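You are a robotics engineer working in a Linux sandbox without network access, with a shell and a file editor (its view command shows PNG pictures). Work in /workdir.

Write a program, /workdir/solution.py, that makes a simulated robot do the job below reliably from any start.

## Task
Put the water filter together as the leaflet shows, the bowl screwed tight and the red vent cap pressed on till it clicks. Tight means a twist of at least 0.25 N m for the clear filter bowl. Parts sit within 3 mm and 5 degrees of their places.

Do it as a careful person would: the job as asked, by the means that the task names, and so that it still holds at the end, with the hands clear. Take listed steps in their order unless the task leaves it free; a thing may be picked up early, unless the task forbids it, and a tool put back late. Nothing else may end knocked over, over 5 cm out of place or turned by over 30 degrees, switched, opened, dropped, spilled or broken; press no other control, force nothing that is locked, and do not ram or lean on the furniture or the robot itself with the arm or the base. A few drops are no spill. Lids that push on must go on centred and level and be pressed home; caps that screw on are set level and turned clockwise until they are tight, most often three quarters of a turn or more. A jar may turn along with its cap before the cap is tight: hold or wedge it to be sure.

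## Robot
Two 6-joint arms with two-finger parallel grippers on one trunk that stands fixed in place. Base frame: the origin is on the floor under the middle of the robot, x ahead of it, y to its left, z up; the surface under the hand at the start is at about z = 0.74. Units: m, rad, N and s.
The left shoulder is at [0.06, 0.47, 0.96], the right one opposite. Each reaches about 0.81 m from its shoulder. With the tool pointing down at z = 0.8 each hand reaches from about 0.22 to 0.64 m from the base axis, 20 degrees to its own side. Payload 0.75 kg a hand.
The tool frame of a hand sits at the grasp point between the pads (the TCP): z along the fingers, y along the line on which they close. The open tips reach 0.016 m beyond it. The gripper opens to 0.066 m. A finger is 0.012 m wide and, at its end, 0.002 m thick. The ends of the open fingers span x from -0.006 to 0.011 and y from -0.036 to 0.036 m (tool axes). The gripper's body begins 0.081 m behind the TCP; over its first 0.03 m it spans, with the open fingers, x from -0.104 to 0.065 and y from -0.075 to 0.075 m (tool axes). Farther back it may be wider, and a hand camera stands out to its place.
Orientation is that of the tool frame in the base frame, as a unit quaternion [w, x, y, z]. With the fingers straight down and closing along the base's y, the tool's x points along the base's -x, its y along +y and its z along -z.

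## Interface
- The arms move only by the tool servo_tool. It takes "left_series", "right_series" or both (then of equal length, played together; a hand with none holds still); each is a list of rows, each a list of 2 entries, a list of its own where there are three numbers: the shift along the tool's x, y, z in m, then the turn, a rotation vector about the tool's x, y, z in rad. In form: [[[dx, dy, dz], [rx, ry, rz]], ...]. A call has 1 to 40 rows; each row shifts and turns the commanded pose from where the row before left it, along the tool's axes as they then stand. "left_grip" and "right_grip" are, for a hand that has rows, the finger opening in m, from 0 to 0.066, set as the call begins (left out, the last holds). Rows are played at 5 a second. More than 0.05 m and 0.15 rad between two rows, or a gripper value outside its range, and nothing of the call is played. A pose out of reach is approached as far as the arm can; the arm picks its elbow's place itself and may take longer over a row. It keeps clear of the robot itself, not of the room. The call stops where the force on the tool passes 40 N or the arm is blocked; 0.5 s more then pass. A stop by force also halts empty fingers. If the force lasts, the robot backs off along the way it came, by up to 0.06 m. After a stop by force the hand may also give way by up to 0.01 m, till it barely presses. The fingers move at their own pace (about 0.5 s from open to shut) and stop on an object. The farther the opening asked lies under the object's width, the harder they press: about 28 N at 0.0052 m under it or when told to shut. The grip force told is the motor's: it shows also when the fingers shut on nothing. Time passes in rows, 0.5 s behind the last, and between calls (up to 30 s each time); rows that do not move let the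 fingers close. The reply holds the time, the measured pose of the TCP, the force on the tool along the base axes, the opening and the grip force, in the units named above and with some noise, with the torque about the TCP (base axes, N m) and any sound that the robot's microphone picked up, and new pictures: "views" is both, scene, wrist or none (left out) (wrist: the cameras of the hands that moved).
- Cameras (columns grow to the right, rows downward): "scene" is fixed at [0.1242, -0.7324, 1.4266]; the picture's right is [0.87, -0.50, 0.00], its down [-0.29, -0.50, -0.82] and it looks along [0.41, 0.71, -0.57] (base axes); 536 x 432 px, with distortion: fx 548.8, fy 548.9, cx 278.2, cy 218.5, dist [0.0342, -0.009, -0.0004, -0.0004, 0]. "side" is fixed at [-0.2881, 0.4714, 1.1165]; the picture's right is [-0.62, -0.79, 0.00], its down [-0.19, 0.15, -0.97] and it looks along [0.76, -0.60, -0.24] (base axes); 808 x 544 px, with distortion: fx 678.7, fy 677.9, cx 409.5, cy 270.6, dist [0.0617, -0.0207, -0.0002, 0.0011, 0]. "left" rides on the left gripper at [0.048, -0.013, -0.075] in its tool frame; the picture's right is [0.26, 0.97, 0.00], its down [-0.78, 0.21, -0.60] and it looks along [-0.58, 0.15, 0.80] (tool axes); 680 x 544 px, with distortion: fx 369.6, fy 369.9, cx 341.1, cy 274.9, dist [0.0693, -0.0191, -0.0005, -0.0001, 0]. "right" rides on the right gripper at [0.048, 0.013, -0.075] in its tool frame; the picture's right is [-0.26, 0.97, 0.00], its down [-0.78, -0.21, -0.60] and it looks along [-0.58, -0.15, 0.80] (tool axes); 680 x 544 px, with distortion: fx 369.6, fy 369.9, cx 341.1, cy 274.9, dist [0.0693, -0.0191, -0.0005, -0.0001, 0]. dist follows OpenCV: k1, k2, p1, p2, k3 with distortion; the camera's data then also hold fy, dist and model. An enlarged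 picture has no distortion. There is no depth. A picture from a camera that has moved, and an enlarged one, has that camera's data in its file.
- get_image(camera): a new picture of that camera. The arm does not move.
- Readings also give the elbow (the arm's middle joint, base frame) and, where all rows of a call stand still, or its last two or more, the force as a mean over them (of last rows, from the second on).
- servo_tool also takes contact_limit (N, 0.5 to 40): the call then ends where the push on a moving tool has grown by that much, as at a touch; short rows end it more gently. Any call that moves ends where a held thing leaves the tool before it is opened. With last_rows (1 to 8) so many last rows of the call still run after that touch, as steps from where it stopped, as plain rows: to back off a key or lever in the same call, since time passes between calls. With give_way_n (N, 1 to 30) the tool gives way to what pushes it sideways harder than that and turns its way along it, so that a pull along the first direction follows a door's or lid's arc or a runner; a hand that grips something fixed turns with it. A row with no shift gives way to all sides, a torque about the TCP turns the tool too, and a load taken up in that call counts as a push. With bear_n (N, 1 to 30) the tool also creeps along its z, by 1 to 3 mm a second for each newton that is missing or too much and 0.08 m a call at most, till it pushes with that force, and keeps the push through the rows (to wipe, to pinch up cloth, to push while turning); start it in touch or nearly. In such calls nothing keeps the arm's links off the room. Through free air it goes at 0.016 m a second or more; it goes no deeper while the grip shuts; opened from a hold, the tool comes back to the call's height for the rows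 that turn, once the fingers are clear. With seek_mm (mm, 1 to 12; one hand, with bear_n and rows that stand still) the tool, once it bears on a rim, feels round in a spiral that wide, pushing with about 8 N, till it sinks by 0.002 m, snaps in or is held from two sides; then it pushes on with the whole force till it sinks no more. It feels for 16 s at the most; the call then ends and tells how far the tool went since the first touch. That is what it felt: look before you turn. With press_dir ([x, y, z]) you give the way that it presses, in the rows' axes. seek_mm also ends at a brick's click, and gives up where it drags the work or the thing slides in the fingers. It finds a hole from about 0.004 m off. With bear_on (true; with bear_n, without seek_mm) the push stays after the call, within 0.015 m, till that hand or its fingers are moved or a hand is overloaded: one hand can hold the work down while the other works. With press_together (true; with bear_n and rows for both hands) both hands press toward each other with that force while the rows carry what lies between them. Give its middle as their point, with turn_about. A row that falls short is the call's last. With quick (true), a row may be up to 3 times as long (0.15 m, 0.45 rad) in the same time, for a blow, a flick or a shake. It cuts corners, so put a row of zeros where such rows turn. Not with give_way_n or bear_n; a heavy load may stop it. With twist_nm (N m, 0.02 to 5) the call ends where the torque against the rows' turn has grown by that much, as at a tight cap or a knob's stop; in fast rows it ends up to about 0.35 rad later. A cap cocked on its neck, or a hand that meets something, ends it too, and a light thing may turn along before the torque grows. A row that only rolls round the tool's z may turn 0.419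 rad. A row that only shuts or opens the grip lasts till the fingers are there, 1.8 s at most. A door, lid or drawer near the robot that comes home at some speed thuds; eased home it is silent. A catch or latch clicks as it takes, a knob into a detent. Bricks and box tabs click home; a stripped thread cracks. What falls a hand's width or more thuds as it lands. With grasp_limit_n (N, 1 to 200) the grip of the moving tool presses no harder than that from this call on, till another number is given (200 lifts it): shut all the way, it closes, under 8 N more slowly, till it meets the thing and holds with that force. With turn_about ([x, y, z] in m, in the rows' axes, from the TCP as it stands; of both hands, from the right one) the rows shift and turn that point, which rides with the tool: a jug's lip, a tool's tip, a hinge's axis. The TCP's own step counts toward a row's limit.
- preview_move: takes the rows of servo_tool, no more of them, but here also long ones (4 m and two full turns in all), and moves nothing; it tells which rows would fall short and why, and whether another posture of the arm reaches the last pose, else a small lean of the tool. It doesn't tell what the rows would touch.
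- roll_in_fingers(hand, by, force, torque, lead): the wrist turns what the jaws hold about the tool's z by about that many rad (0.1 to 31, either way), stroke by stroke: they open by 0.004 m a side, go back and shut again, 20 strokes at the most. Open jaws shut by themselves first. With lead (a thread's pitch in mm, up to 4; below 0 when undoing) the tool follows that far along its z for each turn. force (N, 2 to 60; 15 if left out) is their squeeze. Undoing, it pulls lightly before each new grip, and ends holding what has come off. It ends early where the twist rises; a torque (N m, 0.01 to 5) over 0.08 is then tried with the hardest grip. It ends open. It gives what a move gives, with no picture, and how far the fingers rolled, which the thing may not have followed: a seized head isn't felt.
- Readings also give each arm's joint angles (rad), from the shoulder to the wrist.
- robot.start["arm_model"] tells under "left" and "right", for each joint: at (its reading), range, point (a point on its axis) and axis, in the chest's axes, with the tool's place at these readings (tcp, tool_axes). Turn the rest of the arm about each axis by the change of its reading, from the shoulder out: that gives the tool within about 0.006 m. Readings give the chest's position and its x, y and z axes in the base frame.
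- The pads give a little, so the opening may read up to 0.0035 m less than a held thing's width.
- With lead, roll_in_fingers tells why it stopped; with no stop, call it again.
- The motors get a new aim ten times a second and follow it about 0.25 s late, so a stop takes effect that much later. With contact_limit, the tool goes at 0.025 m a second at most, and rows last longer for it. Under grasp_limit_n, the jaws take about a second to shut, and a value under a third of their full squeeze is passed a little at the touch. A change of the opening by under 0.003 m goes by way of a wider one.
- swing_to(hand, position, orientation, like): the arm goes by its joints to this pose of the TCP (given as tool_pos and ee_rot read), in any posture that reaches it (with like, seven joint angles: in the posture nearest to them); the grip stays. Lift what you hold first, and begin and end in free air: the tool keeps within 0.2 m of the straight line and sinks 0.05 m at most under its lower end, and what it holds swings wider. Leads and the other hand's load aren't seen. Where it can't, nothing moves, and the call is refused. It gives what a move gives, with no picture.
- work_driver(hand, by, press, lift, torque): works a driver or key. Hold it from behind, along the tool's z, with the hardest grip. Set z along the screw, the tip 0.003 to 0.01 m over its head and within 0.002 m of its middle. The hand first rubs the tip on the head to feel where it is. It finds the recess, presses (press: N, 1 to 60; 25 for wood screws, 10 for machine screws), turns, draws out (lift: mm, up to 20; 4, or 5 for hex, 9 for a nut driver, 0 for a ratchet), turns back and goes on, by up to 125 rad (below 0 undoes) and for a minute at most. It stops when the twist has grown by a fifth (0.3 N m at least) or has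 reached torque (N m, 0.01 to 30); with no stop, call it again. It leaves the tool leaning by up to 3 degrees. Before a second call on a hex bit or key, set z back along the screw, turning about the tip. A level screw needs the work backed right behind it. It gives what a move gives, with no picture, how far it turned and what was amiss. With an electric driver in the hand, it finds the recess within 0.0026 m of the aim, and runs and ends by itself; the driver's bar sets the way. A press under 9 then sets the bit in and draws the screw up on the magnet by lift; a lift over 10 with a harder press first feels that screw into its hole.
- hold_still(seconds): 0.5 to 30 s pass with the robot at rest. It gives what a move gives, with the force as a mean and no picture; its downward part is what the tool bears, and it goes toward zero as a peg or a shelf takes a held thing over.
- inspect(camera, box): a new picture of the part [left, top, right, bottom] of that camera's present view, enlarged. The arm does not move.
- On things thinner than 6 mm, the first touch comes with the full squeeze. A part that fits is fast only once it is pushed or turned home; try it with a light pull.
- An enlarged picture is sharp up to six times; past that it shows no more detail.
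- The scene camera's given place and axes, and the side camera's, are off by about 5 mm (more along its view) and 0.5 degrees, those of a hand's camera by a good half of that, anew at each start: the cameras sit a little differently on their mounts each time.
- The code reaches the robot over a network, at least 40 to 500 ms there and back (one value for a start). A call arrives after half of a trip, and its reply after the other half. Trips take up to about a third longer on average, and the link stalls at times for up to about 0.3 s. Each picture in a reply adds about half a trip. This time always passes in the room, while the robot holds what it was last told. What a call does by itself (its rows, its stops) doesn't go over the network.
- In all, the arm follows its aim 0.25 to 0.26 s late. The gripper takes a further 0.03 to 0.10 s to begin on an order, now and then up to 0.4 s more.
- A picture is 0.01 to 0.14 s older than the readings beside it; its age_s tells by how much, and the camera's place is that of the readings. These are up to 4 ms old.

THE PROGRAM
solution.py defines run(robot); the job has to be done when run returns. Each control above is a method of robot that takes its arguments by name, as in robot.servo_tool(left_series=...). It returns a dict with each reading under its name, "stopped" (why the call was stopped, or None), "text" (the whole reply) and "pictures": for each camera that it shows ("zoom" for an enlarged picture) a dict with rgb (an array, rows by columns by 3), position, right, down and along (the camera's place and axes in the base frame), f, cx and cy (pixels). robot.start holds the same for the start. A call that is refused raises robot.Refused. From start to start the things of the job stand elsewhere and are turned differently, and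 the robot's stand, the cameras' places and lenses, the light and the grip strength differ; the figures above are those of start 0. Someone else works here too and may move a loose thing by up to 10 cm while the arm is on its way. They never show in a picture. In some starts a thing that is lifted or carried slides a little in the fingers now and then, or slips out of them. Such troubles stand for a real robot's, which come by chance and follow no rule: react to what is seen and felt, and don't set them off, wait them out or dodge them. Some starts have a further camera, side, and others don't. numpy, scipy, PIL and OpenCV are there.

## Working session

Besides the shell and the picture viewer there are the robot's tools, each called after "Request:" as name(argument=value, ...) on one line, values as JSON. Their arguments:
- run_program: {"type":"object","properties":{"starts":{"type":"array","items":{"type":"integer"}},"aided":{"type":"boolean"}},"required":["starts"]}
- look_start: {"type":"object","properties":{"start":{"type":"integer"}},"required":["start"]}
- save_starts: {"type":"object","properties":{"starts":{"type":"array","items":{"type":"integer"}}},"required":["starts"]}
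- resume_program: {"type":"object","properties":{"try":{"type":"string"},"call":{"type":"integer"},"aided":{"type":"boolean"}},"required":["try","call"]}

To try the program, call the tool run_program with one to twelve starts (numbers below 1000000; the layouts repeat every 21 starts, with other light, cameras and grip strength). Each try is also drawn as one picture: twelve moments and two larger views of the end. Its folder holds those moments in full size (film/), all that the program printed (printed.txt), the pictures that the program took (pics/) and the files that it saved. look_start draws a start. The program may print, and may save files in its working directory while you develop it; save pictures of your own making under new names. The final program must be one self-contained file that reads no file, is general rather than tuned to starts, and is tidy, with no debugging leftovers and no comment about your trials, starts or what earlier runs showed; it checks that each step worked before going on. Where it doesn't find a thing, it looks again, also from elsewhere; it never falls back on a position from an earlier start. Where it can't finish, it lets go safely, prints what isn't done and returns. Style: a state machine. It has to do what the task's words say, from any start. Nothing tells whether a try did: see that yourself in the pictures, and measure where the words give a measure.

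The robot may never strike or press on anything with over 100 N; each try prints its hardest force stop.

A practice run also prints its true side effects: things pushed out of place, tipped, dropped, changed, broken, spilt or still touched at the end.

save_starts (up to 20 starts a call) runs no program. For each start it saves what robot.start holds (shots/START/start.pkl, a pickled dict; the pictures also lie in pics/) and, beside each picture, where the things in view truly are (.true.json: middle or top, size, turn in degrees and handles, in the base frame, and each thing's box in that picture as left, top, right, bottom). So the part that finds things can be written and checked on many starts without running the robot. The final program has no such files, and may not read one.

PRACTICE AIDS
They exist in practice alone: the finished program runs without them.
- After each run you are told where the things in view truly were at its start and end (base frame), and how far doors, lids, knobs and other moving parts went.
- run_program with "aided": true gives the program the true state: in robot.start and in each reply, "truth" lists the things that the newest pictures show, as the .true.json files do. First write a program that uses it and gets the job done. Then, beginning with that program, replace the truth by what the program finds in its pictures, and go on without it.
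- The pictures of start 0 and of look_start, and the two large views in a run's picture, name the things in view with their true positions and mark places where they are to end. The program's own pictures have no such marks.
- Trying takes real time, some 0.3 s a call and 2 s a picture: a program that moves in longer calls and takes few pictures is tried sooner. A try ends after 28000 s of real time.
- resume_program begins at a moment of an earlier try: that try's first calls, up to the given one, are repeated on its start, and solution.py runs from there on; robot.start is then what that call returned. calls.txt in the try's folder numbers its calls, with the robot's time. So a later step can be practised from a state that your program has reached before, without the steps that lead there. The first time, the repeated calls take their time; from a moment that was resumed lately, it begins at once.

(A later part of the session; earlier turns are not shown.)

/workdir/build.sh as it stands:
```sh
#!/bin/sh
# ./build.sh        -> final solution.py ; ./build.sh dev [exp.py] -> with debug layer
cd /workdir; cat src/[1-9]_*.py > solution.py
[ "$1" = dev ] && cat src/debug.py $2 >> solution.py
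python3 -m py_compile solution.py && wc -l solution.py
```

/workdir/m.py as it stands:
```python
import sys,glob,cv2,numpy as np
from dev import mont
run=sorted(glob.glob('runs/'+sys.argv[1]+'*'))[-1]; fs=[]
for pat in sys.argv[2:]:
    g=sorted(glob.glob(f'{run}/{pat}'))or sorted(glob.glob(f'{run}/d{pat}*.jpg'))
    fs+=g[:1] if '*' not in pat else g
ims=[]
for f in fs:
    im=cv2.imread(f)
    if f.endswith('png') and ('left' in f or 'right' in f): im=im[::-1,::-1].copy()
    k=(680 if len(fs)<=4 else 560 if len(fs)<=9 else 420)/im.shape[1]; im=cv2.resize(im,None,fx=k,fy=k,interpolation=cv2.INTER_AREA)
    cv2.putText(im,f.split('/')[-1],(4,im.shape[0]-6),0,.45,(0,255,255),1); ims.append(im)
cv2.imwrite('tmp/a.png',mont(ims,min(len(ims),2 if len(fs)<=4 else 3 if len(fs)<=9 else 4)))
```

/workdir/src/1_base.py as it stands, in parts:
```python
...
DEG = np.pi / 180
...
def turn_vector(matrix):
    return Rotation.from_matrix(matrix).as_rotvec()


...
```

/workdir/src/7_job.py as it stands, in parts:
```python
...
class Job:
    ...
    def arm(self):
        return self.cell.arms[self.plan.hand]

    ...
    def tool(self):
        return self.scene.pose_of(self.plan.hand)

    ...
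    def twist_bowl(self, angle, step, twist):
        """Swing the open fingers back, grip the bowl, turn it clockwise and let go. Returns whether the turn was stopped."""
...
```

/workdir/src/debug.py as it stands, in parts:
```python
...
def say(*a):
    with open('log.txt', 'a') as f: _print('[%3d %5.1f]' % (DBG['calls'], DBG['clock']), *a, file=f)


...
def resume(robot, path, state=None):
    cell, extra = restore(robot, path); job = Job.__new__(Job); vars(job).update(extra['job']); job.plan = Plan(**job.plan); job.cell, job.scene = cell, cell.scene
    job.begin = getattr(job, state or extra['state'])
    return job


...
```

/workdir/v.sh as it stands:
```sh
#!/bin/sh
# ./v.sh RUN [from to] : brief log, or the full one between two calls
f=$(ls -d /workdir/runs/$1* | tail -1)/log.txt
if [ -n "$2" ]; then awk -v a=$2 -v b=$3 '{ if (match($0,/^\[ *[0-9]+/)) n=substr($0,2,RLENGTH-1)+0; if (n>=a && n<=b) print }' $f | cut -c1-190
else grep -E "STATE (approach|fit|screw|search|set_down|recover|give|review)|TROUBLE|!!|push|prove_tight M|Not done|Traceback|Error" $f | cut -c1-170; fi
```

Request:
run_program(starts=[3,7,8,9,10,11,2], aided=true)

```text
start 3: the program ran to its end; ended at 1070 s after 430 calls; force stops 13, the hardest at 40 N; side effects: none; picture: runs/028_start3/film.png
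truly, at the start (base frame, m): black seal ring middle [0.495, -0.262, 0.744], turned -175.0 degrees; yellow softener cartridge middle [0.342, 0.0, 0.764], turned 80.0 degrees; green carbon cartridge middle [0.459, 0.038, 0.756], turned -147.0 degrees; clear filter bowl middle [0.558, -0.144, 0.799], turned 142.0 degrees; red vent cap middle [0.565, 0.143, 0.748], turned 162.0 degrees
truly, at the end (base frame, m): black seal ring middle [0.52, -0.05, 0.774], turned -179.0 degrees; yellow softener cartridge middle [0.52, -0.049, 0.817], turned 63.0 degrees; green carbon cartridge middle [0.521, -0.05, 0.857], turned -177.0 degrees; clear filter bowl middle [0.52, -0.05, 0.838], turned 130.0 degrees; red vent cap middle [0.565, 0.143, 0.748], turned 162.0 degrees; leaflet middle [0.786, -0.062, 0.873], turned -97.0 degrees
[430] Setback: the bowl turns without getting tight.
[430] Not done: clear filter bowl, red vent cap.

start 7: the program ran to its end; ended at 1040 s after 435 calls; force stops 12, the hardest at 40 N; side effects: none; picture: runs/028_start7/film.png
truly, at the start (base frame, m): black seal ring middle [0.45, 0.196, 0.744], turned -108.0 degrees; yellow softener cartridge middle [0.365, -0.127, 0.764], turned -146.0 degrees; green carbon cartridge middle [0.526, 0.313, 0.756], turned -63.0 degrees; clear filter bowl middle [0.435, -0.005, 0.799], turned 127.0 degrees; red vent cap middle [0.487, 0.076, 0.748], turned 128.0 degrees
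truly, at the end (base frame, m): black seal ring middle [0.52, -0.05, 0.774], turned -173.0 degrees; yellow softener cartridge middle [0.52, -0.049, 0.817], turned -106.0 degrees; green carbon cartridge middle [0.521, -0.05, 0.857], turned -86.0 degrees; clear filter bowl middle [0.52, -0.05, 0.838], turned 106.0 degrees; red vent cap middle [0.487, 0.076, 0.748], turned 128.0 degrees; leaflet middle [0.742, 0.077, 0.873], turned -74.0 degrees
[435] Setback: the bowl turns without getting tight.
[435] Not done: clear filter bowl, red vent cap.

start 8: the program ran to its end; ended at 1169 s after 512 calls; force stops 22, the hardest at 40 N; side effects: none; picture: runs/028_start8/film.png
truly, at the start (base frame, m): black seal ring middle [0.425, 0.198, 0.744], turned 140.0 degrees; yellow softener cartridge middle [0.447, -0.06, 0.764], turned -61.0 degrees; green carbon cartridge middle [0.362, -0.015, 0.756], turned 44.0 degrees; clear filter bowl middle [0.341, -0.217, 0.799], turned -121.0 degrees; red vent cap middle [0.555, 0.153, 0.748], turned 141.0 degrees
truly, at the end (base frame, m): black seal ring middle [0.52, 0.0, 0.774], turned 143.0 degrees; yellow softener cartridge middle [0.52, 0.001, 0.817], turned -40.0 degrees; green carbon cartridge middle [0.52, 0.0, 0.857], turned 58.0 degrees; clear filter bowl middle [0.52, 0.0, 0.838], turned -112.0 degrees; red vent cap middle [0.555, 0.153, 0.748], turned 141.0 degrees; leaflet middle [0.779, -0.015, 0.873], turned -91.0 degrees
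[512] Setback: the bowl turns without getting tight.
[512] Not done: clear filter bowl, red vent cap.

start 9: the program ran to its end; ended at 81 s after 35 calls; force stops 1, the hardest at 56 N; side effects: filter seal is still touched; picture: runs/028_start9/film.png
truly, at the start (base frame, m): black seal ring middle [0.466, 0.27, 0.744], turned 147.0 degrees; yellow softener cartridge middle [0.463, -0.109, 0.764], turned -14.0 degrees; green carbon cartridge middle [0.489, 0.137, 0.756], turned -143.0 degrees; clear filter bowl middle [0.557, -0.158, 0.799], turned 166.0 degrees; red vent cap middle [0.639, 0.316, 0.748], turned 33.0 degrees
truly, at the end (base frame, m): black seal ring middle [0.57, 0.051, 0.793], turned 118.0 degrees; yellow softener cartridge middle [0.463, -0.109, 0.764], turned -14.0 degrees; green carbon cartridge middle [0.489, 0.137, 0.756], turned -143.0 degrees; clear filter bowl middle [0.557, -0.158, 0.799], turned 166.0 degrees; red vent cap middle [0.639, 0.316, 0.748], turned 33.0 degrees; leaflet middle [0.817, 0.03, 0.873], turned -91.0 degrees
[35] Setback: the black seal ring is not seen in its place.
[35] Not done: black seal ring, yellow softener cartridge, green carbon cartridge, clear filter bowl, red vent cap.

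start 10: the program ran to its end; ended at 168 s after 77 calls; force stops 0; side effects: filter resin is still touched; picture: runs/028_start10/film.png
truly, at the start (base frame, m): black seal ring middle [0.593, -0.135, 0.744], turned -144.0 degrees; yellow softener cartridge middle [0.553, 0.186, 0.764], turned 119.0 degrees; green carbon cartridge middle [0.421, 0.171, 0.756], turned -65.0 degrees; clear filter bowl middle [0.449, 0.039, 0.799], turned -170.0 degrees; red vent cap middle [0.485, 0.162, 0.748], turned 124.0 degrees
truly, at the end (base frame, m): black seal ring middle [0.52, 0.0, 0.774], turned -145.0 degrees; yellow softener cartridge middle [0.344, -0.039, 0.764], turned 90.0 degrees; green carbon cartridge middle [0.421, 0.171, 0.756], turned -65.0 degrees; clear filter bowl middle [0.449, 0.039, 0.799], turned -170.0 degrees; red vent cap middle [0.485, 0.162, 0.748], turned 124.0 degrees; leaflet middle [0.779, -0.019, 0.873], turned -86.0 degrees
[77] Setback: the yellow softener cartridge is not seen where it was taken.
[77] Not done: yellow softener cartridge, green carbon cartridge, clear filter bowl, red vent cap.

start 11: the program ran to its end; ended at 1107 s after 497 calls; force stops 22, the hardest at 45 N; side effects: none; picture: runs/028_start11/film.png
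truly, at the start (base frame, m): black seal ring middle [0.432, 0.184, 0.744], turned -42.0 degrees; yellow softener cartridge middle [0.324, -0.122, 0.764], turned -82.0 degrees; green carbon cartridge middle [0.467, -0.082, 0.756], turned 147.0 degrees; clear filter bowl middle [0.377, -0.019, 0.799], turned -121.0 degrees; red vent cap middle [0.523, 0.257, 0.748], turned 164.0 degrees; leaflet middle [0.686, -0.049, 0.873], turned -97.0 degrees
truly, at the end (base frame, m): black seal ring middle [0.52, 0.05, 0.774], turned -72.0 degrees; yellow softener cartridge middle [0.521, 0.05, 0.817], turned -92.0 degrees; green carbon cartridge middle [0.52, 0.051, 0.857], turned 129.0 degrees; clear filter bowl middle [0.52, 0.05, 0.838], turned -137.0 degrees; red vent cap middle [0.523, 0.257, 0.748], turned 164.0 degrees; leaflet middle [0.686, -0.049, 0.873], turned -97.0 degrees
[497] Setback: the bowl turns without getting tight.
[497] Not done: clear filter bowl, red vent cap.

start 2: the program ran to its end; ended at 23 s after 10 calls; force stops 0; side effects: none; picture: runs/028_start2/film.png
truly, at the start (base frame, m): black seal ring middle [0.526, 0.053, 0.744], turned 8.0 degrees; yellow softener cartridge middle [0.463, -0.243, 0.764], turned -161.0 degrees; green carbon cartridge middle [0.436, 0.084, 0.756], turned 95.0 degrees; clear filter bowl middle [0.43, -0.038, 0.799], turned -157.0 degrees; red vent cap middle [0.375, 0.084, 0.748], turned -101.0 degrees
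truly, at the end (base frame, m): black seal ring middle [0.526, 0.053, 0.744], turned 8.0 degrees; yellow softener cartridge middle [0.463, -0.243, 0.764], turned -161.0 degrees; green carbon cartridge middle [0.436, 0.084, 0.756], turned 95.0 degrees; clear filter bowl middle [0.43, -0.038, 0.799], turned -157.0 degrees; red vent cap middle [0.375, 0.084, 0.748], turned -101.0 degrees
[10] The seal ring lies round a pipe that is fixed at both ends, and cannot be taken off it.
[10] Not done: black seal ring, yellow softener cartridge, green carbon cartridge, clear filter bowl, red vent cap.
```

```bash
cd /workdir; for s in 3 7 8 11; do echo == $s; grep "turned\|!!" runs/028_start$s/log.txt | awk '/turned (9|10|11|12)[0-9][0-9]/{f=1} f' | head -22 | cut -c1-170; done
```

```text
== 3
[200 501.7] turned 954.6 stroke M [ 0.1  -0.01  0.05] F [-2.4 -2.7 -1.1]
[205 519.7] turned 1034.5 stroke M [ 0.09 -0.04  0.05] F [ 3.5  4.2 -1.3]
[208 535.6]    !! servo_tool ['stopped in row 25 (right hand): the torque grew by the amount asked; the commanded pose is now the measured on']
[209 537.5] turned 1081.2 prove_tight M [-0.11  0.09 -0.08] F [ 7.   6.6 -5.5]
[213 548.6] turned 1085.9 stroke M [ 0.14 -0.22 -0.17] F [ 4.4  2.6 -7.3]
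[216 554.2]    !! servo_tool ['stopped in row 4 (right hand): the torque grew by the amount asked; the commanded pose is now the measured one']
[217 556.0] turned 1090.6 prove_tight M [ 0.11 -0.12 -0.09] F [ 2.7  2.7 -6.4]
[221 564.9] turned 1095.3 stroke M [-0.07 -0.01  0.07] F [ 5.6  4.3 -6.5]
[224 574.4]    !! servo_tool ['stopped in row 16 (right hand): the force on the tool passed its limit at 40 N (the readings are from after th']
[225 576.2] turned 1124.0 prove_tight M [ 0.2  -0.19 -0.1 ] F [ 3.6  3.1 -6. ]
[229 587.5] turned 1129.2 stroke M [-0.07  0.24  0.07] F [16.6 11.6 -3.4]
[232 595.7]    !! servo_tool ['stopped in row 15 (right hand): the force on the tool passed its limit at 40 N (the readings are from after th']
[233 597.5] turned 1153.8 prove_tight M [-0.09 -0.01  0.08] F [ 0.8  2.  -6.8]
[237 607.3] turned 1158.4 stroke M [ 0.1  -0.02 -0.1 ] F [ 4.5  2.5 -6.7]
[240 615.5]    !! servo_tool ['stopped in row 20 (right hand): the force on the tool passed its limit at 40 N (the readings are from after th']
[241 617.3] turned 1193.1 prove_tight M [-0.08  0.15  0.01] F [ 3.5  1.7 -5.6]
[245 626.1] turned 1197.3 stroke M [ 0.2  -0.19 -0.17] F [-0.1  0.7 -5.4]
[248 634.1]    !! servo_tool ['stopped in row 20 (right hand): the force on the tool passed its limit at 40 N (the readings are from after th']
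[249 635.9] turned 1230.3 prove_tight M [ 0.01 -0.12  0.  ] F [ 3.8  3.8 -6.1]
[253 644.7] turned 1234.4 stroke M [ 0.01  0.19 -0.01] F [ 6.8  3.4 -5. ]
[256 656.3]    !! servo_tool ['stopped in row 18 (right hand): the force on the tool passed its limit at 40 N (the readings are from after th']
[257 658.1] turned 1263.9 prove_tight M [ 0.2  -0.2  -0.01] F [ 3.2  2.8 -6.6]
== 7
[181 437.2] turned 954.2 stroke M [-0.12 -0.02 -0.04] F [ 2.1  3.2 -2.1]
[186 455.6] turned 1033.8 stroke M [-0.05  0.04 -0.09] F [ 4.1  6.5 -2.2]
[189 468.4]    !! servo_tool ['stopped in row 25 (right hand): the torque grew by the amount asked; the commanded pose is now the measured on']
[190 470.1] turned 1080.7 prove_tight M [-0.19  0.13 -0.05] F [ 6.8  6.6 -6.5]
[194 479.1] turned 1085.9 stroke M [-0.1  -0.12  0.  ] F [ 6.5  5.3 -6. ]
[197 484.2]    !! servo_tool ['stopped in row 3 (right hand): the torque grew by the amount asked; the commanded pose is now the measured one']
[198 485.9] turned 1087.2 prove_tight M [-0.11  0.02  0.04] F [ 4.9  4.2 -5.1]
[202 494.7] turned 1091.5 stroke M [ 0.16 -0.16 -0.19] F [ 1.1  1.9 -6.2]
[205 500.7]    !! servo_tool ['stopped in row 4 (right hand): the torque grew by the amount asked; the commanded pose is now the measured one']
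[206 502.4] turned 1096.4 prove_tight M [ 0.03 -0.16 -0.06] F [ 2.1  2.  -6.6]
[210 511.4] turned 1101.2 stroke M [ 0.19 -0.14 -0.16] F [ 4.   1.6 -7.4]
[213 519.5]    !! servo_tool ['stopped in row 18 (right hand): the force on the tool passed its limit at 40 N (the readings are from after th']
[214 521.2] turned 1132.6 prove_tight M [ 0.08 -0.25  0.01] F [ 1.5  1.9 -7.2]
[218 531.4] turned 1137.5 stroke M [-0.06 -0.04  0.06] F [ 6.3  5.1 -6.3]
[221 542.1]    !! servo_tool ['stopped in row 18 (right hand): the force on the tool passed its limit at 40 N (the readings are from after th']
[222 543.8] turned 1169.4 prove_tight M [-0.25  0.12  0.07] F [ 6.   5.9 -6.6]
[226 552.8] turned 1173.7 stroke M [ 0.12 -0.15 -0.13] F [ 0.6  1.7 -6.4]
[229 563.9]    !! servo_tool ['stopped in row 20 (right hand): the force on the tool passed its limit at 40 N (the readings are from after th']
[230 565.6] turned 1207.2 prove_tight M [ 0.17 -0.11 -0.04] F [ 5.2  3.6 -7.3]
[234 576.3] turned 1212.0 stroke M [ 0.01 -0.3  -0.08] F [ 2.4  3.2 -5.9]
[237 584.1]    !! servo_tool ['stopped in row 19 (right hand): the force on the tool passed its limit at 40 N (the readings are from after th']
[238 585.9] turned 1245.3 prove_tight M [ 0.01 -0.01 -0.03] F [ 2.   1.6 -6.6]
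== 8
[195 469.9] turned 955.0 stroke M [-0.11 -0.09  0.16] F [-7.4  6.  -2.3]
[200 489.3] turned 1034.8 stroke M [-0.05  0.04  0.  ] F [ 5.6 -2.9 -2.6]
[203 503.8]    !! servo_tool ['stopped in row 24 (left hand): the torque grew by the amount asked; the commanded pose is now the measured one']
[204 505.5] turned 1081.0 prove_tight M [-0.23 -0.16  0.08] F [ 0.4 -1.2 -7.8]
[208 515.5] turned 1086.3 stroke M [-0.3  -0.06 -0.19] F [ 1.3 -0.9 -6.4]
[211 524.9]    !! servo_tool ['stopped in row 17 (left hand): the force on the tool passed its limit at 40 N (the readings are from after the']
[212 526.6] turned 1115.3 prove_tight M [-0.12  0.04 -0.04] F [ 4.3 -4.  -7.3]
[216 536.8] turned 1120.7 stroke M [-0.22 -0.17 -0.19] F [-0.1 -1.  -6.9]
[219 545.5]    !! servo_tool ['stopped in row 11 (left hand): the torque grew by the amount asked; the commanded pose is now the measured one']
[220 547.2] turned 1138.5 prove_tight M [-0.06  0.05  0.02] F [ 5.4 -6.1 -5.9]
[224 556.6] turned 1143.5 stroke M [-0.07 -0.13 -0.11] F [ 3.4 -3.6 -6.7]
[227 561.6]    !! servo_tool ['stopped in row 4 (left hand): the torque grew by the amount asked; the commanded pose is now the measured one']
[228 563.3] turned 1147.0 prove_tight M [-0.1  -0.15 -0.14] F [-4.   3.7 -3.8]
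[232 572.0] turned 1151.8 stroke M [-0.06 -0.1  -0.09] F [ 1.7 -2.7 -6.7]
[235 579.0]    !! servo_tool ['stopped in row 9 (left hand): the force on the tool passed its limit at 40 N (the readings are from after the ']
[236 580.7] turned 1166.5 prove_tight M [-0.17 -0.22 -0.14] F [ 0.9 -1.2 -6.6]
[240 589.5] turned 1171.2 stroke M [-0.2  -0.2  -0.19] F [-1.8  3.1 -4.7]
[243 596.6]    !! servo_tool ['stopped in row 17 (left hand): the force on the tool passed its limit at 40 N (the readings are from after the']
[244 598.4] turned 1200.6 prove_tight M [-0.23 -0.26 -0.13] F [ 0.3  0.2 -6.1]
[248 607.4] turned 1205.3 stroke M [ 0.17 -0.05  0.01] F [ 2.9 -2.9 -3. ]
[251 612.3]    !! servo_tool ['stopped in row 3 (left hand): the torque grew by the amount asked; the commanded pose is now the measured one']
[252 614.0] turned 1207.1 prove_tight M [-0.13 -0.1  -0.15] F [-0.5  1.2 -5.5]
== 11
[188 440.0] turned 956.5 stroke M [ 0.13  0.04 -0.11] F [ 6.5 -3.9 -1.9]
[193 457.6] turned 1035.7 stroke M [ 0.15  0.16 -0.2 ] F [ 4.6 -2.8 -0.2]
[196 469.4]    !! servo_tool ['stopped in row 25 (left hand): the torque grew by the amount asked; the commanded pose is now the measured one']
[197 471.1] turned 1083.1 prove_tight M [ 0.04 -0.09 -0.01] F [ 4.7 -4.1 -7.4]
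[201 479.9] turned 1087.7 stroke M [-0.3  -0.05 -0.1 ] F [ 0.  -0.2 -6.8]
[204 489.6]    !! servo_tool ['stopped in row 18 (left hand): the force on the tool passed its limit at 40 N (the readings are from after the']
[205 491.3] turned 1118.3 prove_tight M [-0.27 -0.12 -0.03] F [ 0.7  0.2 -8. ]
[209 501.1] turned 1121.8 stroke M [-0.01  0.01 -0.05] F [ 1.3 -2.3 -5.4]
[212 509.8]    !! servo_tool ['stopped in row 15 (left hand): the force on the tool passed its limit at 40 N (the readings are from after the']
[213 511.4] turned 1145.9 prove_tight M [-0.27 -0.09 -0.03] F [ 4.7 -5.  -7.7]
[217 520.0] turned 1150.5 stroke M [-0.3  -0.04 -0.1 ] F [ 8.7 -8.4 -6.3]
[220 525.0]    !! servo_tool ['stopped in row 3 (left hand): the torque grew by the amount asked; the commanded pose is now the measured one']
[221 526.6] turned 1151.8 prove_tight M [-0.1   0.07  0.02] F [ 2.3 -2.6 -5.5]
[225 535.2] turned 1155.9 stroke M [-0.17 -0.09 -0.12] F [ 1.1 -0.9 -6.7]
[228 545.9]    !! servo_tool ['stopped in row 19 (left hand): the force on the tool passed its limit at 40 N (the readings are from after the']
[229 547.6] turned 1188.3 prove_tight M [-0.27 -0.15 -0.02] F [ 1.5 -0.9 -8.3]
[233 556.9] turned 1192.0 stroke M [ 0.01 -0.11 -0.09] F [ 1.8 -1.8 -6. ]
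[236 565.9]    !! servo_tool ['stopped in row 19 (left hand): the force on the tool passed its limit at 40 N (the readings are from after the']
[237 567.5] turned 1223.1 prove_tight M [-0.14 -0.28 -0.05] F [ 0.5 -0.5 -7.4]
[241 575.8] turned 1227.4 stroke M [ 0.04 -0.01 -0.01] F [ 2.6 -2.2 -4.7]
[244 584.8]    !! servo_tool ['stopped in row 20 (left hand): the force on the tool passed its limit at 40 N (the readings are from after the']
[245 586.5] turned 1261.1 prove_tight M [-0.11 -0.27 -0.06] F [-1.3  0.3 -6.9]
```

```bash
cd /workdir; ./v.sh 028_start9 15 40; ./v.sh 028_start10 62 80
```

```text
[ 15  43.1]      obs head left ok sup 0.81 n 65 sur 1.0 d(mm) [ 0.2 -0.6 -0.5] rot 0.1
[ 15  43.1]      obs ring left ok sup 0.91 n 224 sur 0.7 d(mm) [-0.7  0.6  1.4] rot 1.1
[ 15  43.1]   >> ring est [460.  270.5 772.8] tilt 1.3 foot-head [-103.6  220.6   28.8] | true(15) [466. 271. 773.] tilt 1 yaw 143.0
[ 15  43.1] STATE carry ring left 
[ 16  46.5]    mv left to [543. 127. 912.] err [ 1.6 -0.2  1.5] deg [0.1 0.2 0.2] b [-0.8  0.3 -0.3] F [-1  2 -1] M [-0.05  0.18 -0.1 ] op 2.6/21
[ 16  46.5]    travel left q [-0.5   0.5   1.56 -0.83  0.41  1.05] op 2.6 cpu 0.0
[ 17  47.5]      obs head left ok sup 0.72 n 98 sur 1.5 d(mm) [0.5 0.2 2.2] rot 0.2
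[ 17  47.5]      obs ring left ok sup 0.99 n 245 sur 0.5 d(mm) [-0.9  0.6  0.3] rot 0.1
[ 17  47.5]   >> ring est [524.6 106.4 894.4] tilt 0.3 foot-head [-38.9  56.6 150.4] | true(17) [531. 107. 895.] tilt 0 yaw 116.0
[ 18  50.5]    mv left to [583.  70. 910.] err [-0.3  0.8 -1.7] deg [ 0.4  0.1 -0.3] b [0. 0. 0.] F [-10   5  -3] M [-0.12 -0.21  0.17] op 2.6/22
[ 19  51.6]      obs head left ok sup 0.62 n 39 sur 0.8 d(mm) [0.  0.5 0.2] rot 0.0
[ 19  51.6]      obs ring left ok sup 1.00 n 250 sur 0.7 d(mm) [-0.7  0.5  0.1] rot 0.3
[ 20  51.6]      obs head right* ok sup 0.90 n 249 sur 1.0 d(mm) [ 0.7 -0.5  1.4] rot 0.3
[ 20  51.6]      obs ring right* ok sup 1.00 n 155 sur 1.1 d(mm) [-0.1 -0.8  0.4] rot 0.3
[ 20  51.6]   >> ring est [563.1  50.3 890.9] tilt 0.4 foot-head [ -0.4   0.7 146.9] | true(20) [569.  51. 891.] tilt 1 yaw 115.0
[ 20  51.6] STATE fit_ring ring left 
[ 21  56.2]    mv left to [583.  69. 825.] err [-1.1  0.4 -2. ] deg [ 0.3 -0.  -0.1] b [ 0.2 -0.5  0.9] F [-5  2 -2] M [ 0.08 -0.2   0.11] op 2.6/21
[ 22  57.3]      obs head left ok sup 0.56 n 96 sur 1.6 d(mm) [-0.2  0.2  0.8] rot 0.1
[ 22  57.3]      obs ring left ok sup 0.95 n 221 sur 0.7 d(mm) [-0.1  0.1 -0.1] rot 0.3
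[ 23  57.3]      obs head right* ok sup 0.78 n 250 sur 0.7 d(mm) [-0.1 -0.2  0.3] rot 0.1
[ 23  57.3]      obs ring right* ok sup 0.80 n 135 sur 0.8 d(mm) [-0.  -0.1  0.1] rot 0.2
[ 23  57.3]   >> ring est [562.5  49.8 805.5] tilt 0.4 foot-head [-0.9  0.4 61.5] | true(23) [569.  51. 806.] tilt 1 yaw 115.0
[ 24  60.9]    mv left to [584.  68. 821.] err [ 1.2  0.1 -0.3] deg [-0.  -0.2 -0.1] b [ 0.7 -0.5  1.5] F [ 6 -3 -2] M [ 0.06  0.18 -0.22] op 2.4/21
[ 25  63.7]    mv left to [583.  68. 820.] err [-0.1 -1.8  0.7] deg [-0.2 -0.2 -0.3] b [-0.3 -0.3  1. ] F [10 -4 -3] M [ 0.06  0.18 -0.22] op 2.2/21
[ 26  66.5]    mv left to [583.  69. 820.] err [-0.3  1.6  0.5] deg [ 0.1 -0.   0.2] b [-0.1  0.7  0.1] F [-7  5  1] M [-0.09  0.14 -0.03] op 2.2/21
[ 27  69.4]    mv left to [583.  68. 819.] err [ 0.3 -0.   0.8] deg [ 0.1 -0.2 -0. ] b [ 0.1 -0.4 -0.2] F [ 1  0 -2] M [ 0.01 -0.25  0.21] op 2.2/21
[ 28  72.2]    mv left to [583.  69. 809.] err [ 0.9  0.8 -0.3] deg [ 0.1 -0.   0.3] b [-0.1 -0.2 -0.4] F [ 0 -1 -2] M [-0.09 -0.2   0.26] op 2.2/20
[ 29  73.2]      obs head left ok sup 0.72 n 107 sur 1.1 d(mm) [-0.   0.1  0.1] rot 0.1
[ 29  73.2]      obs ring left NO sup 0.79 n 145 sur 4.5 d(mm) [-0.4  0.2  0.3] rot 2.6
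[ 29  73.2]      obs ring left ok sup 0.75 n 138 sur 0.5 d(mm) [-0.6  0.4  0.4] rot 3.2
[ 30  73.2]      obs head right* ok sup 0.88 n 282 sur 0.4 d(mm) [-0.  -0.   0.2] rot 0.0
[ 30  73.2]      obs ring right* ok sup 0.88 n 123 sur 1.0 d(mm) [-0.3  0.5 -0.4] rot 0.1
[ 30  73.2]   >> ring est [563.9  50.1 792. ] tilt 3.3 foot-head [ 0.4  0.9 48. ] | true(30) [570.  51. 792.] tilt 3 yaw 114.0
[ 33  78.5]    !! servo_tool ['stopped in row 3 (left hand): the force on the tool passed its limit at 56 N (the readings are from after the ']
[ 33  78.5]    mv left to [563. 108. 851.] err [ 25.6 -32.6 -41.2] deg [ 0.  -0.4  0.6] b [-0.1 -0.2 -0.4] F [-4 -1 -4] M [-0.1  -0.56  0.47] op 18.6/0
[ 33  78.5] STATE check ring left 
[ 34  80.0]      obs head left ok sup 0.69 n 89 sur 1.0 d(mm) [-0.3 -0.1  0.1] rot 0.0
[ 35  80.0]      obs head right* ok sup 0.86 n 276 sur 0.5 d(mm) [-0.   0.   0.1] rot 0.1
[ 35  80.0]      obs ring left NO sup 0.00 n 0 sur 0.0 d(mm) [ 0.  0. -0.] rot 0.0
[ 35  80.0]      obs ring right* NO sup 0.89 n 125 sur 6.5 d(mm) [ 0.6  1.3 18.7] rot 2.9
[ 35  80.0]   >> ring est [563.3  49.4 773.4] tilt 0.0 foot-head [ 0.   0.  29.4] | true(35) [570.  51. 793.] tilt 3 yaw 118.0
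[ 35  80.0] TROUBLE in check the black seal ring is not seen in its place
[ 35  80.0] PRINT Setback: the black seal ring is not seen in its place.
[ 35  80.0] STATE recover ring left 
[ 35  80.0] STATE give_up ring left 
[ 35  80.0] PRINT Not done: black seal ring, yellow softener cartridge, green carbon cartridge, clear filter bowl, red vent cap.
[ 62 138.8]    mv left to [331. -24. 828.] err [-0.9  0.3  0.1] deg [-0.  -0.2  0. ] b [ 0.2 -0.8  1. ] F [ 2 -3 -1] M [0.24 0.16 0.02] op 65.9/0
[ 63 139.6]      obs yellow left ok sup 1.00 n 127 sur 0.7 d(mm) [-0.1 -0.2 -0.8] rot 0.0
[ 63 139.6] STATE survey yellow left 
[ 67 141.6]      obs head scene ok sup 0.93 n 65 sur 0.3 d(mm) [ 0.  -0.1 -0. ] rot 0.1
[ 67 141.6]      obs head right ok sup 0.88 n 64 sur 0.2 d(mm) [-0.2  0.  -0.1] rot 0.0
[ 67 141.6]      obs head side ok sup 0.74 n 56 sur 0.2 d(mm) [-0.  -0.1  0.1] rot 0.0
[ 67 141.6]      obs yellow left ok sup 1.00 n 127 sur 0.4 d(mm) [-0.   0.1 -0.1] rot 0.0
[ 67 141.6]      obs yellow side ok sup 1.00 n 40 sur 0.6 d(mm) [ 0.1  0.4 -0.5] rot 0.0
[ 67 141.6]      obs green side ok sup 1.00 n 37 sur 0.1 d(mm) [0.1 0.1 0. ] rot 0.0
[ 67 141.6]      obs bowl scene ok sup 0.86 n 70 sur 0.3 d(mm) [-0.   0.4 -0.4] rot 0.0
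[ 67 141.6]      obs bowl right ok sup 0.93 n 82 sur 0.4 d(mm) [-0.2  0.1  0.1] rot 0.0
[ 67 141.6]      obs bowl left ok sup 0.91 n 68 sur 0.8 d(mm) [-0.2  0.2  0.1] rot 0.1
[ 67 141.6]      obs bowl side ok sup 0.92 n 84 sur 0.4 d(mm) [0.1 0.  0.3] rot 0.0
[ 67 141.6]      obs cap scene NO sup 0.17 n 5 sur 0.0 d(mm) [ 0. -0. -0.] rot 0.0
[ 67 141.6]      obs cap right NO sup 0.00 n 0 sur 0.0 d(mm) [0. 0. 0.] rot 0.0
[ 67 141.6]      obs cap side ok sup 1.00 n 24 sur 0.0 d(mm) [-0. -0.  0.] rot 0.0
[ 67 141.6]   >> yellow est [340.6 -40.3 764. ] tilt 0.0 foot-head [-176.5  -37.5   -0. ] | true(67) [343. -38. 764.] tilt 0 yaw 88.0
[ 67 141.6]   >> green est [419.1 168.5 756. ] tilt 0.0 foot-head [-98.  171.3  -0. ] | true(67) [421. 171. 756.] tilt 0 yaw -65.0
[ 67 141.6]   >> bowl est [446.   36.  799.3] tilt 0.0 foot-head [-71.1  38.8  -0. ] | true(67) [449.  39. 799.] tilt 0 yaw -170.0
[ 67 141.6]   >> cap est [482.3 159.6 748.5] tilt 0.0 foot-head [-34.8 162.4  -0. ] | true(67) [485. 162. 748.] tilt 0 yaw 124.0
[ 67 141.6] missing [] cpu 0.9
[ 67 141.6] STATE choose yellow left 
[ 67 141.6] cpu 6.2
[ 67 141.6] STATE approach yellow right cost 2.3 lean 50 side 1 az 56 90 spot None
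[ 68 152.9]    mv left to [ 330.  330. 1000.] err [ 0.3 -1.1  1.6] deg [ 0.  -0.4  0. ] b [ 0.2 -0.8  1. ] F [-1  0 -1] M [ 0.   -0.27  0.02] op 65.9/0
[ 68 152.9]    travel left q [-0.35 -0.32  2.15 -0.21  1.07  0.75] op 65.9 cpu 0.1
[ 69 156.2]    mv right to [311. -86. 818.] err [-0.8  0.9 -0.1] deg [ 0.1 -0.1  0.3] b [0. 0. 0.] F [-2  1  0] M [ 0.07 -0.01 -0.08] op 65.9/0
[ 69 156.2]    travel right q [ 0.96  0.4   2.27 -0.01 -0.4   0.02] op 65.9 cpu 0.1
[ 70 157.0]      obs head right ok sup 0.66 n 52 sur 0.5 d(mm) [-0.  -0.1 -0.1] rot 0.1
[ 70 157.0]      obs yellow right ok sup 0.90 n 113 sur 1.3 d(mm) [-1.2 -0.9 -0.1] rot 0.1
[ 71 159.8]    mv right to [326. -61. 792.] err [0.4 1.5 0.4] deg [-0.  -0.2  0.3] b [0. 0. 0.] F [-1  0  1] M [-0.05  0.07 -0.1 ] op 65.9/0
[ 72 160.6]      obs head right ok sup 0.64 n 42 sur 0.6 d(mm) [ 0.1 -0.2 -0.2] rot 0.0
[ 72 160.6]      obs yellow right ok sup 0.86 n 137 sur 0.8 d(mm) [ 0.1  0.1 -0.1] rot 0.1
[ 73 163.5]    mv right to [339. -43. 773.] err [-0.4  0.1 -1.3] deg [-0.2  0.3 -0.2] b [-0.2 -0.8 -0.2] F [-3 -3 -2] M [ 0.33 -0.17 -0.09] op 65.9/0
[ 73 163.5]   >> yellow est [339.7 -41.  764. ] tilt 0.0 foot-head [-177.5  -38.3   -0. ] | true(73) [343. -38. 764.] tilt 0 yaw 88.0
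[ 73 163.5] STATE lift yellow right 
[ 75 167.0]    mv right to [339. -43. 801.] err [ 0.3  0.  -2. ] deg [-0.   0.2  0. ] b [ 0.1 -0.4  0.6] F [-1 -1 -4] M [ 0.25 -0.17 -0.09] op 42.9/33
[ 76 167.8]      obs head right ok sup 0.61 n 20 sur 0.4 d(mm) [-0.   0.1 -0.1] rot 0.0
[ 76 167.8]      obs yellow right NO sup 0.28 n 40 sur 1.3 d(mm) [ 0.6 -0.4 -1.2] rot 0.2
[ 76 167.8]      obs yellow right NO sup 0.42 n 68 sur 2.9 d(mm) [  0.6  -0.3 -14.7] rot 0.2
[ 77 167.8]      obs head left* ok sup 0.70 n 144 sur 0.3 d(mm) [-0.1 -0.1  0. ] rot 0.0
[ 77 167.8] TROUBLE in lift the yellow softener cartridge is not seen where it was taken
[ 77 167.8] PRINT Setback: the yellow softener cartridge is not seen where it was taken.
[ 77 167.8] STATE recover yellow right 
[ 77 167.8] STATE give_up yellow right 
[ 77 167.8] PRINT Not done: yellow softener cartridge, green carbon cartridge, clear filter bowl, red vent cap.
```

```bash
cd /workdir; ls runs/028_start9/ | head -80 | tr '\n' ' '; cat runs/028_start9/calls.txt | tail -8 | cut -c1-300; python3 m.py 028_start9 'd030*ring.jpg' 'd035*right_ring.jpg' 'd029*left_ring.jpg' 'd034*head.jpg'
```

```text
calls.txt d000_001_right_right.jpg d000_002_left_left.jpg d006_003_scene_head.jpg d006_004_scene_head.jpg d006_005_right_head.jpg d006_006_side_head.jpg d006_007_left_head.jpg d006_008_right_head.jpg d006_009_left_ring.jpg d006_010_scene_ring.jpg d006_011_left_ring.jpg d006_012_side_ring.jpg d006_013_left_ring.jpg d006_014_right_yellow.jpg d006_015_right_yellow.jpg d006_016_side_yellow.jpg d006_017_right_yellow.jpg d006_018_scene_green.jpg d006_019_scene_green.jpg d006_020_left_green.jpg d006_021_side_green.jpg d006_022_left_green.jpg d006_023_right_bowl.jpg d006_024_scene_bowl.jpg d006_025_right_bowl.jpg d006_026_side_bowl.jpg d006_027_right_bowl.jpg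 d006_028_left_cap.jpg d006_029_scene_cap.jpg d006_030_left_cap.jpg d006_031_side_cap.jpg d006_032_left_cap.jpg d009_033_left_head.jpg d009_034_left_ring.jpg d011_035_left_head.jpg d011_036_left_ring.jpg d015_037_left_head.jpg d015_038_left_ring.jpg d017_039_left_head.jpg d017_040_left_ring.jpg d019_041_left_head.jpg d019_042_left_ring.jpg d020_043_right_head.jpg d020_044_right_ring.jpg d022_045_left_head.jpg d022_046_left_ring.jpg d023_047_right_head.jpg d023_048_right_ring.jpg d029_049_left_head.jpg d029_050_left_ring.jpg d029_051_left_ring.jpg d030_052_right_head.jpg d030_053_right_ring.jpg d034_054_left_head.jpg d035_055_right_head.jpg d035_056_left_ring.jpg d035_057_right_ring.jpg film film.png keep_000_begin.pkl keep_006_approach.pkl keep_006_choose.pkl keep_012_lift.pkl keep_015_carry.pkl keep_020_fit_ring.pkl keep_033_check.pkl keep_035_give_up.pkl keep_035_recover.pkl log.pkl log.txt pics printed.txt solution.py 28 72.2 s servo_tool
29 73.2 s servo_tool
30 74.0 s inspect
31 76.1 s servo_tool
32 77.3 s servo_tool
33 78.5 s servo_tool
34 80.0 s servo_tool
35 80.6 s inspect
```

View /workdir/tmp/a.png

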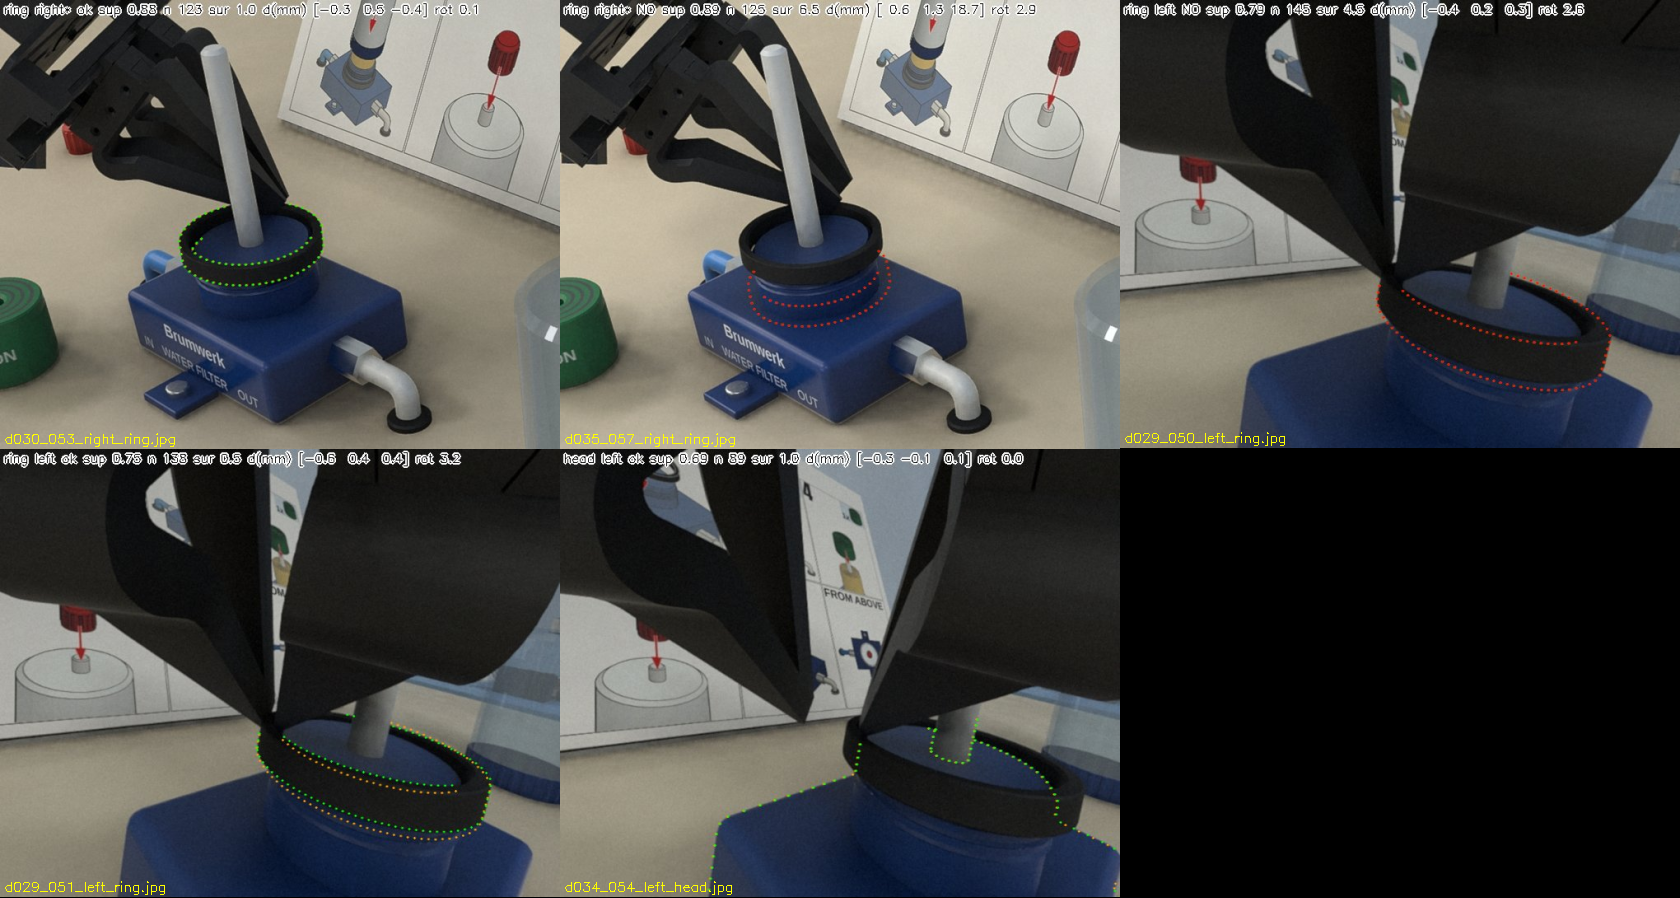

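```bash
cd /workdir; python3 m.py 028_start10 'd072*yellow.jpg' 'd076*yellow.jpg' 'd077*'
```

```text
(no output)
```

View /workdir/tmp/a.png

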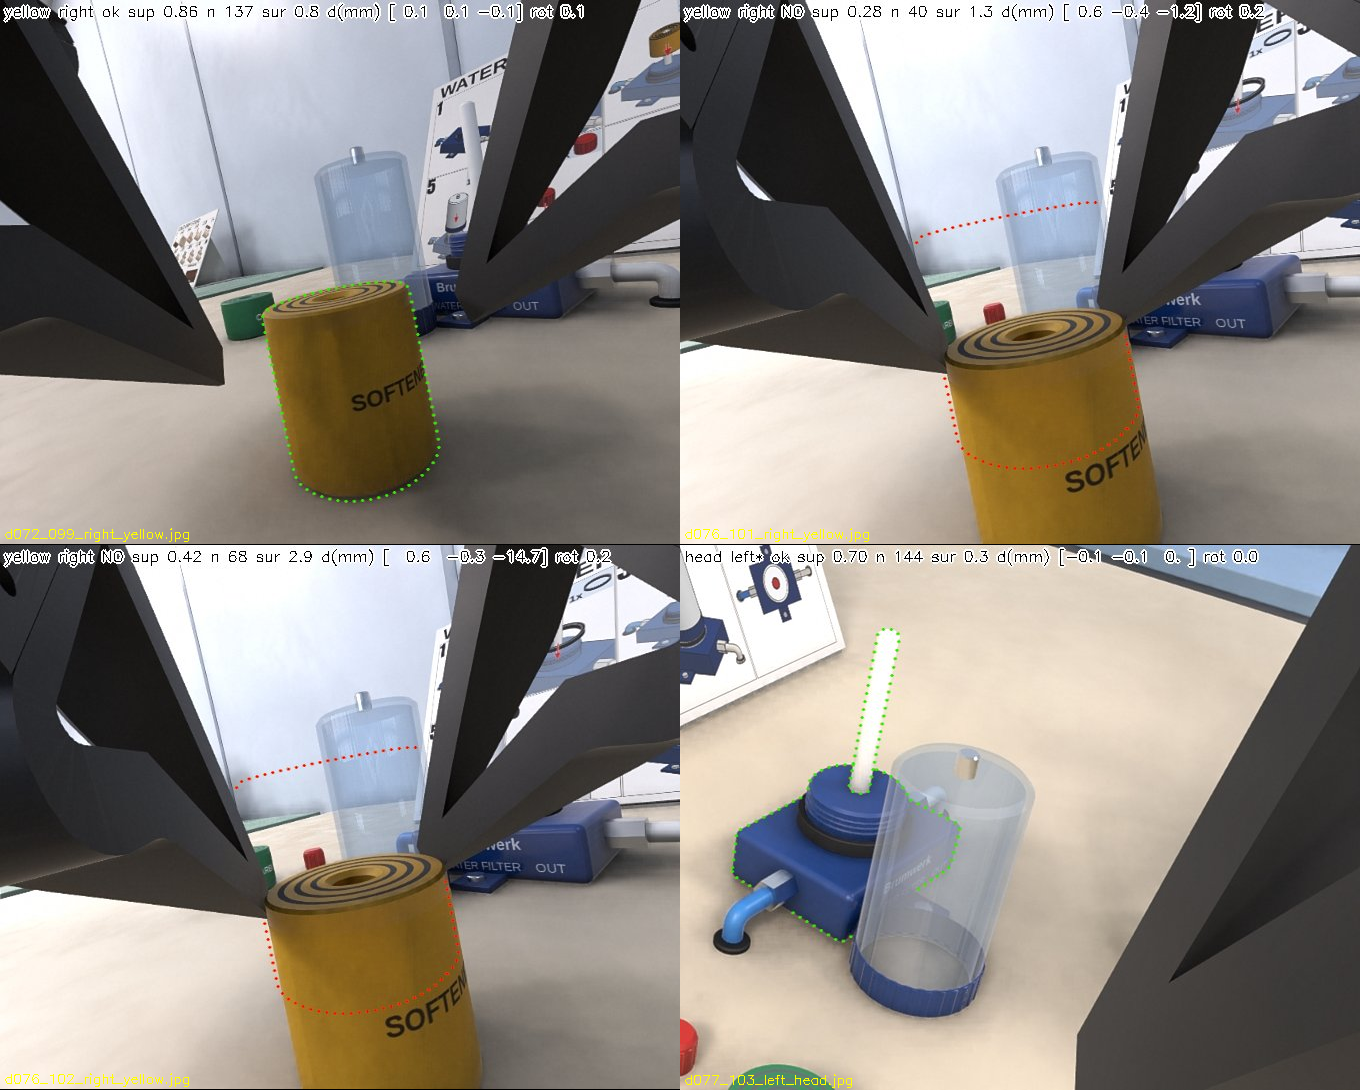

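```bash
cd /workdir
cat > e10.py <<'EOF'

def experiment(robot):
    job = resume(robot, '/workdir/runs/028_start3/keep_205_stroke.pkl'); cell = job.cell
    sweep = cell.sweep
    def spy(hand, goals, **kw):
        start = job.tool; r = sweep(hand, goals, **kw)
        if 'twist_nm' in kw:
            want = -turn_vector(goals[-1][:3, :3] @ start[:3, :3].T)[2]; got = -turn_vector(job.tool[:3, :3] @ start[:3, :3].T)[2]
            say('TEST want %.1f got %.1f' % (want / DEG, got / DEG), 'M', job.arm.torque, 'F', job.arm.force, r['stopped'], 'q', np.round(job.arm.joints, 2))
        return r
    cell.sweep = spy
    for a in (10, 10): job.twist_bowl(a * DEG, 1 * DEG, 0.6)
    job.twist_bowl(70 * DEG, 2 * DEG, 0.4)
    for a, s, t in ((7, 1, .6), (10, 1, .6), (10, 2, .6), (12, 2, .4), (12, 2, .4), (14, 2, 2.0), (10, 1, .6)): job.twist_bowl(a * DEG, s * DEG, t)
    job.plan.pick_azimuth -= 35 * DEG
    for a, s, t in ((10, 1, .6), (10, 2, .4)): job.twist_bowl(a * DEG, s * DEG, t)
    job.plan.pick_azimuth -= 30 * DEG
    for a, s, t in ((10, 1, .6), (10, 2, .4)): job.twist_bowl(a * DEG, s * DEG, t)
EOF
ls runs/028_start3/keep_20*; ./build.sh dev e10.py
```

```text
runs/028_start3/keep_200_stroke.pkl
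runs/028_start3/keep_205_stroke.pkl
runs/028_start3/keep_209_prove_tight.pkl
2048 solution.py
```

Request:
resume_program(try="028_start3", call=205, aided=true)

```text
start 3: the program ran to its end; ended at 658 s after 56 calls; force stops 0; side effects: none; picture: runs/029_start3/film.png
truly, at the start (base frame, m): black seal ring middle [0.495, -0.262, 0.744], turned -175.0 degrees; yellow softener cartridge middle [0.342, 0.0, 0.764], turned 80.0 degrees; green carbon cartridge middle [0.459, 0.038, 0.756], turned -147.0 degrees; clear filter bowl middle [0.558, -0.144, 0.799], turned 142.0 degrees; red vent cap middle [0.565, 0.143, 0.748], turned 162.0 degrees
truly, at the end (base frame, m): black seal ring middle [0.52, -0.05, 0.774], turned -177.0 degrees; yellow softener cartridge middle [0.52, -0.049, 0.817], turned 63.0 degrees; green carbon cartridge middle [0.521, -0.05, 0.857], turned -177.0 degrees; clear filter bowl middle [0.52, -0.05, 0.838], turned 133.0 degrees; red vent cap middle [0.565, 0.143, 0.748], turned 162.0 degrees; leaflet middle [0.786, -0.062, 0.873], turned -97.0 degrees
```

```bash
cd /workdir; grep TEST runs/029*/log.txt | cut -c1-220
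```

```text
[208 529.7] TEST want 10.0 got 9.9 M [ 0.15 -0.41 -0.12] F [-3.4 -1.7 -0.5] None q [ 0.65  0.8   1.22  0.5   0.68 -0.97]
[212 538.3] TEST want 10.0 got 9.9 M [-0.25  0.39  0.15] F [ 7.6  5.6 -0.7] None q [ 0.65  0.8   1.21  0.5   0.69 -0.97]
[216 549.4] TEST want 70.0 got 21.9 M [ 0.14 -0.66 -0.37] F [-7.8 -5.5 -0.9] stopped in row 12 (right hand): the torque grew by the amount asked; the commanded pose is now the measured one q [ 0.69  0.76  1.29  0.36  0.5
[220 559.4] TEST want 7.0 got 4.8 M [-0.33  0.41  0.61] F [13.2  8.4 -3.4] None q [ 0.65  0.8   1.17  0.52  0.75 -1.06]
[224 570.6] TEST want 10.0 got 7.0 M [ 0.16 -0.36  0.23] F [-1.5 -1.9 -8.3] None q [ 0.66  0.79  1.19  0.49  0.71 -1.02]
[228 579.5] TEST want 10.0 got 7.3 M [-0.01 -0.22  0.24] F [ 6.1  4.6 -8.2] None q [ 0.66  0.79  1.2   0.49  0.69 -1.02]
[232 589.4] TEST want 12.0 got 9.2 M [-0.08  0.42  0.57] F [11.4  7.4 -5.4] None q [ 0.66  0.78  1.22  0.49  0.67 -0.99]
[236 598.4] TEST want 12.0 got 8.8 M [ 0.18 -0.14  0.34] F [-6.4 -4.3 -8.2] None q [ 0.66  0.78  1.21  0.49  0.68 -1.  ]
[240 607.0] TEST want 14.0 got 12.0 M [ 0.05 -0.05  0.17] F [ 6.6  6.2 -9.5] None q [ 0.67  0.77  1.22  0.47  0.65 -0.93]
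[244 616.3] TEST want 10.0 got 7.3 M [ 0.11 -0.5   0.03] F [-4.6 -2.9 -7.8] None q [ 0.65  0.79  1.2   0.51  0.7  -1.03]
[248 626.8] TEST want 10.0 got 7.8 M [-0.35 -0.11  0.24] F [ 2.7  2.7 -6.9] None q [ 0.78  0.73  1.32 -0.18  0.45  0.16]
[252 636.2] TEST want 10.0 got 7.5 M [ 0.1  -0.49  0.41] F [ 5.8  3.9 -9.3] None q [ 0.78  0.73  1.31 -0.19  0.46  0.16]
[256 647.2] TEST want 10.0 got 7.5 M [-0.54 -0.08  0.13] F [ 2.9  3.6 -6.7] None q [ 0.88  0.8   1.17 -0.64  0.75  1.04]
[260 655.6] TEST want 10.0 got 7.3 M [-0.27  0.08  0.28] F [ 6.8  5.  -6.6] None q [ 0.87  0.81  1.17 -0.64  0.73  1.03]
```

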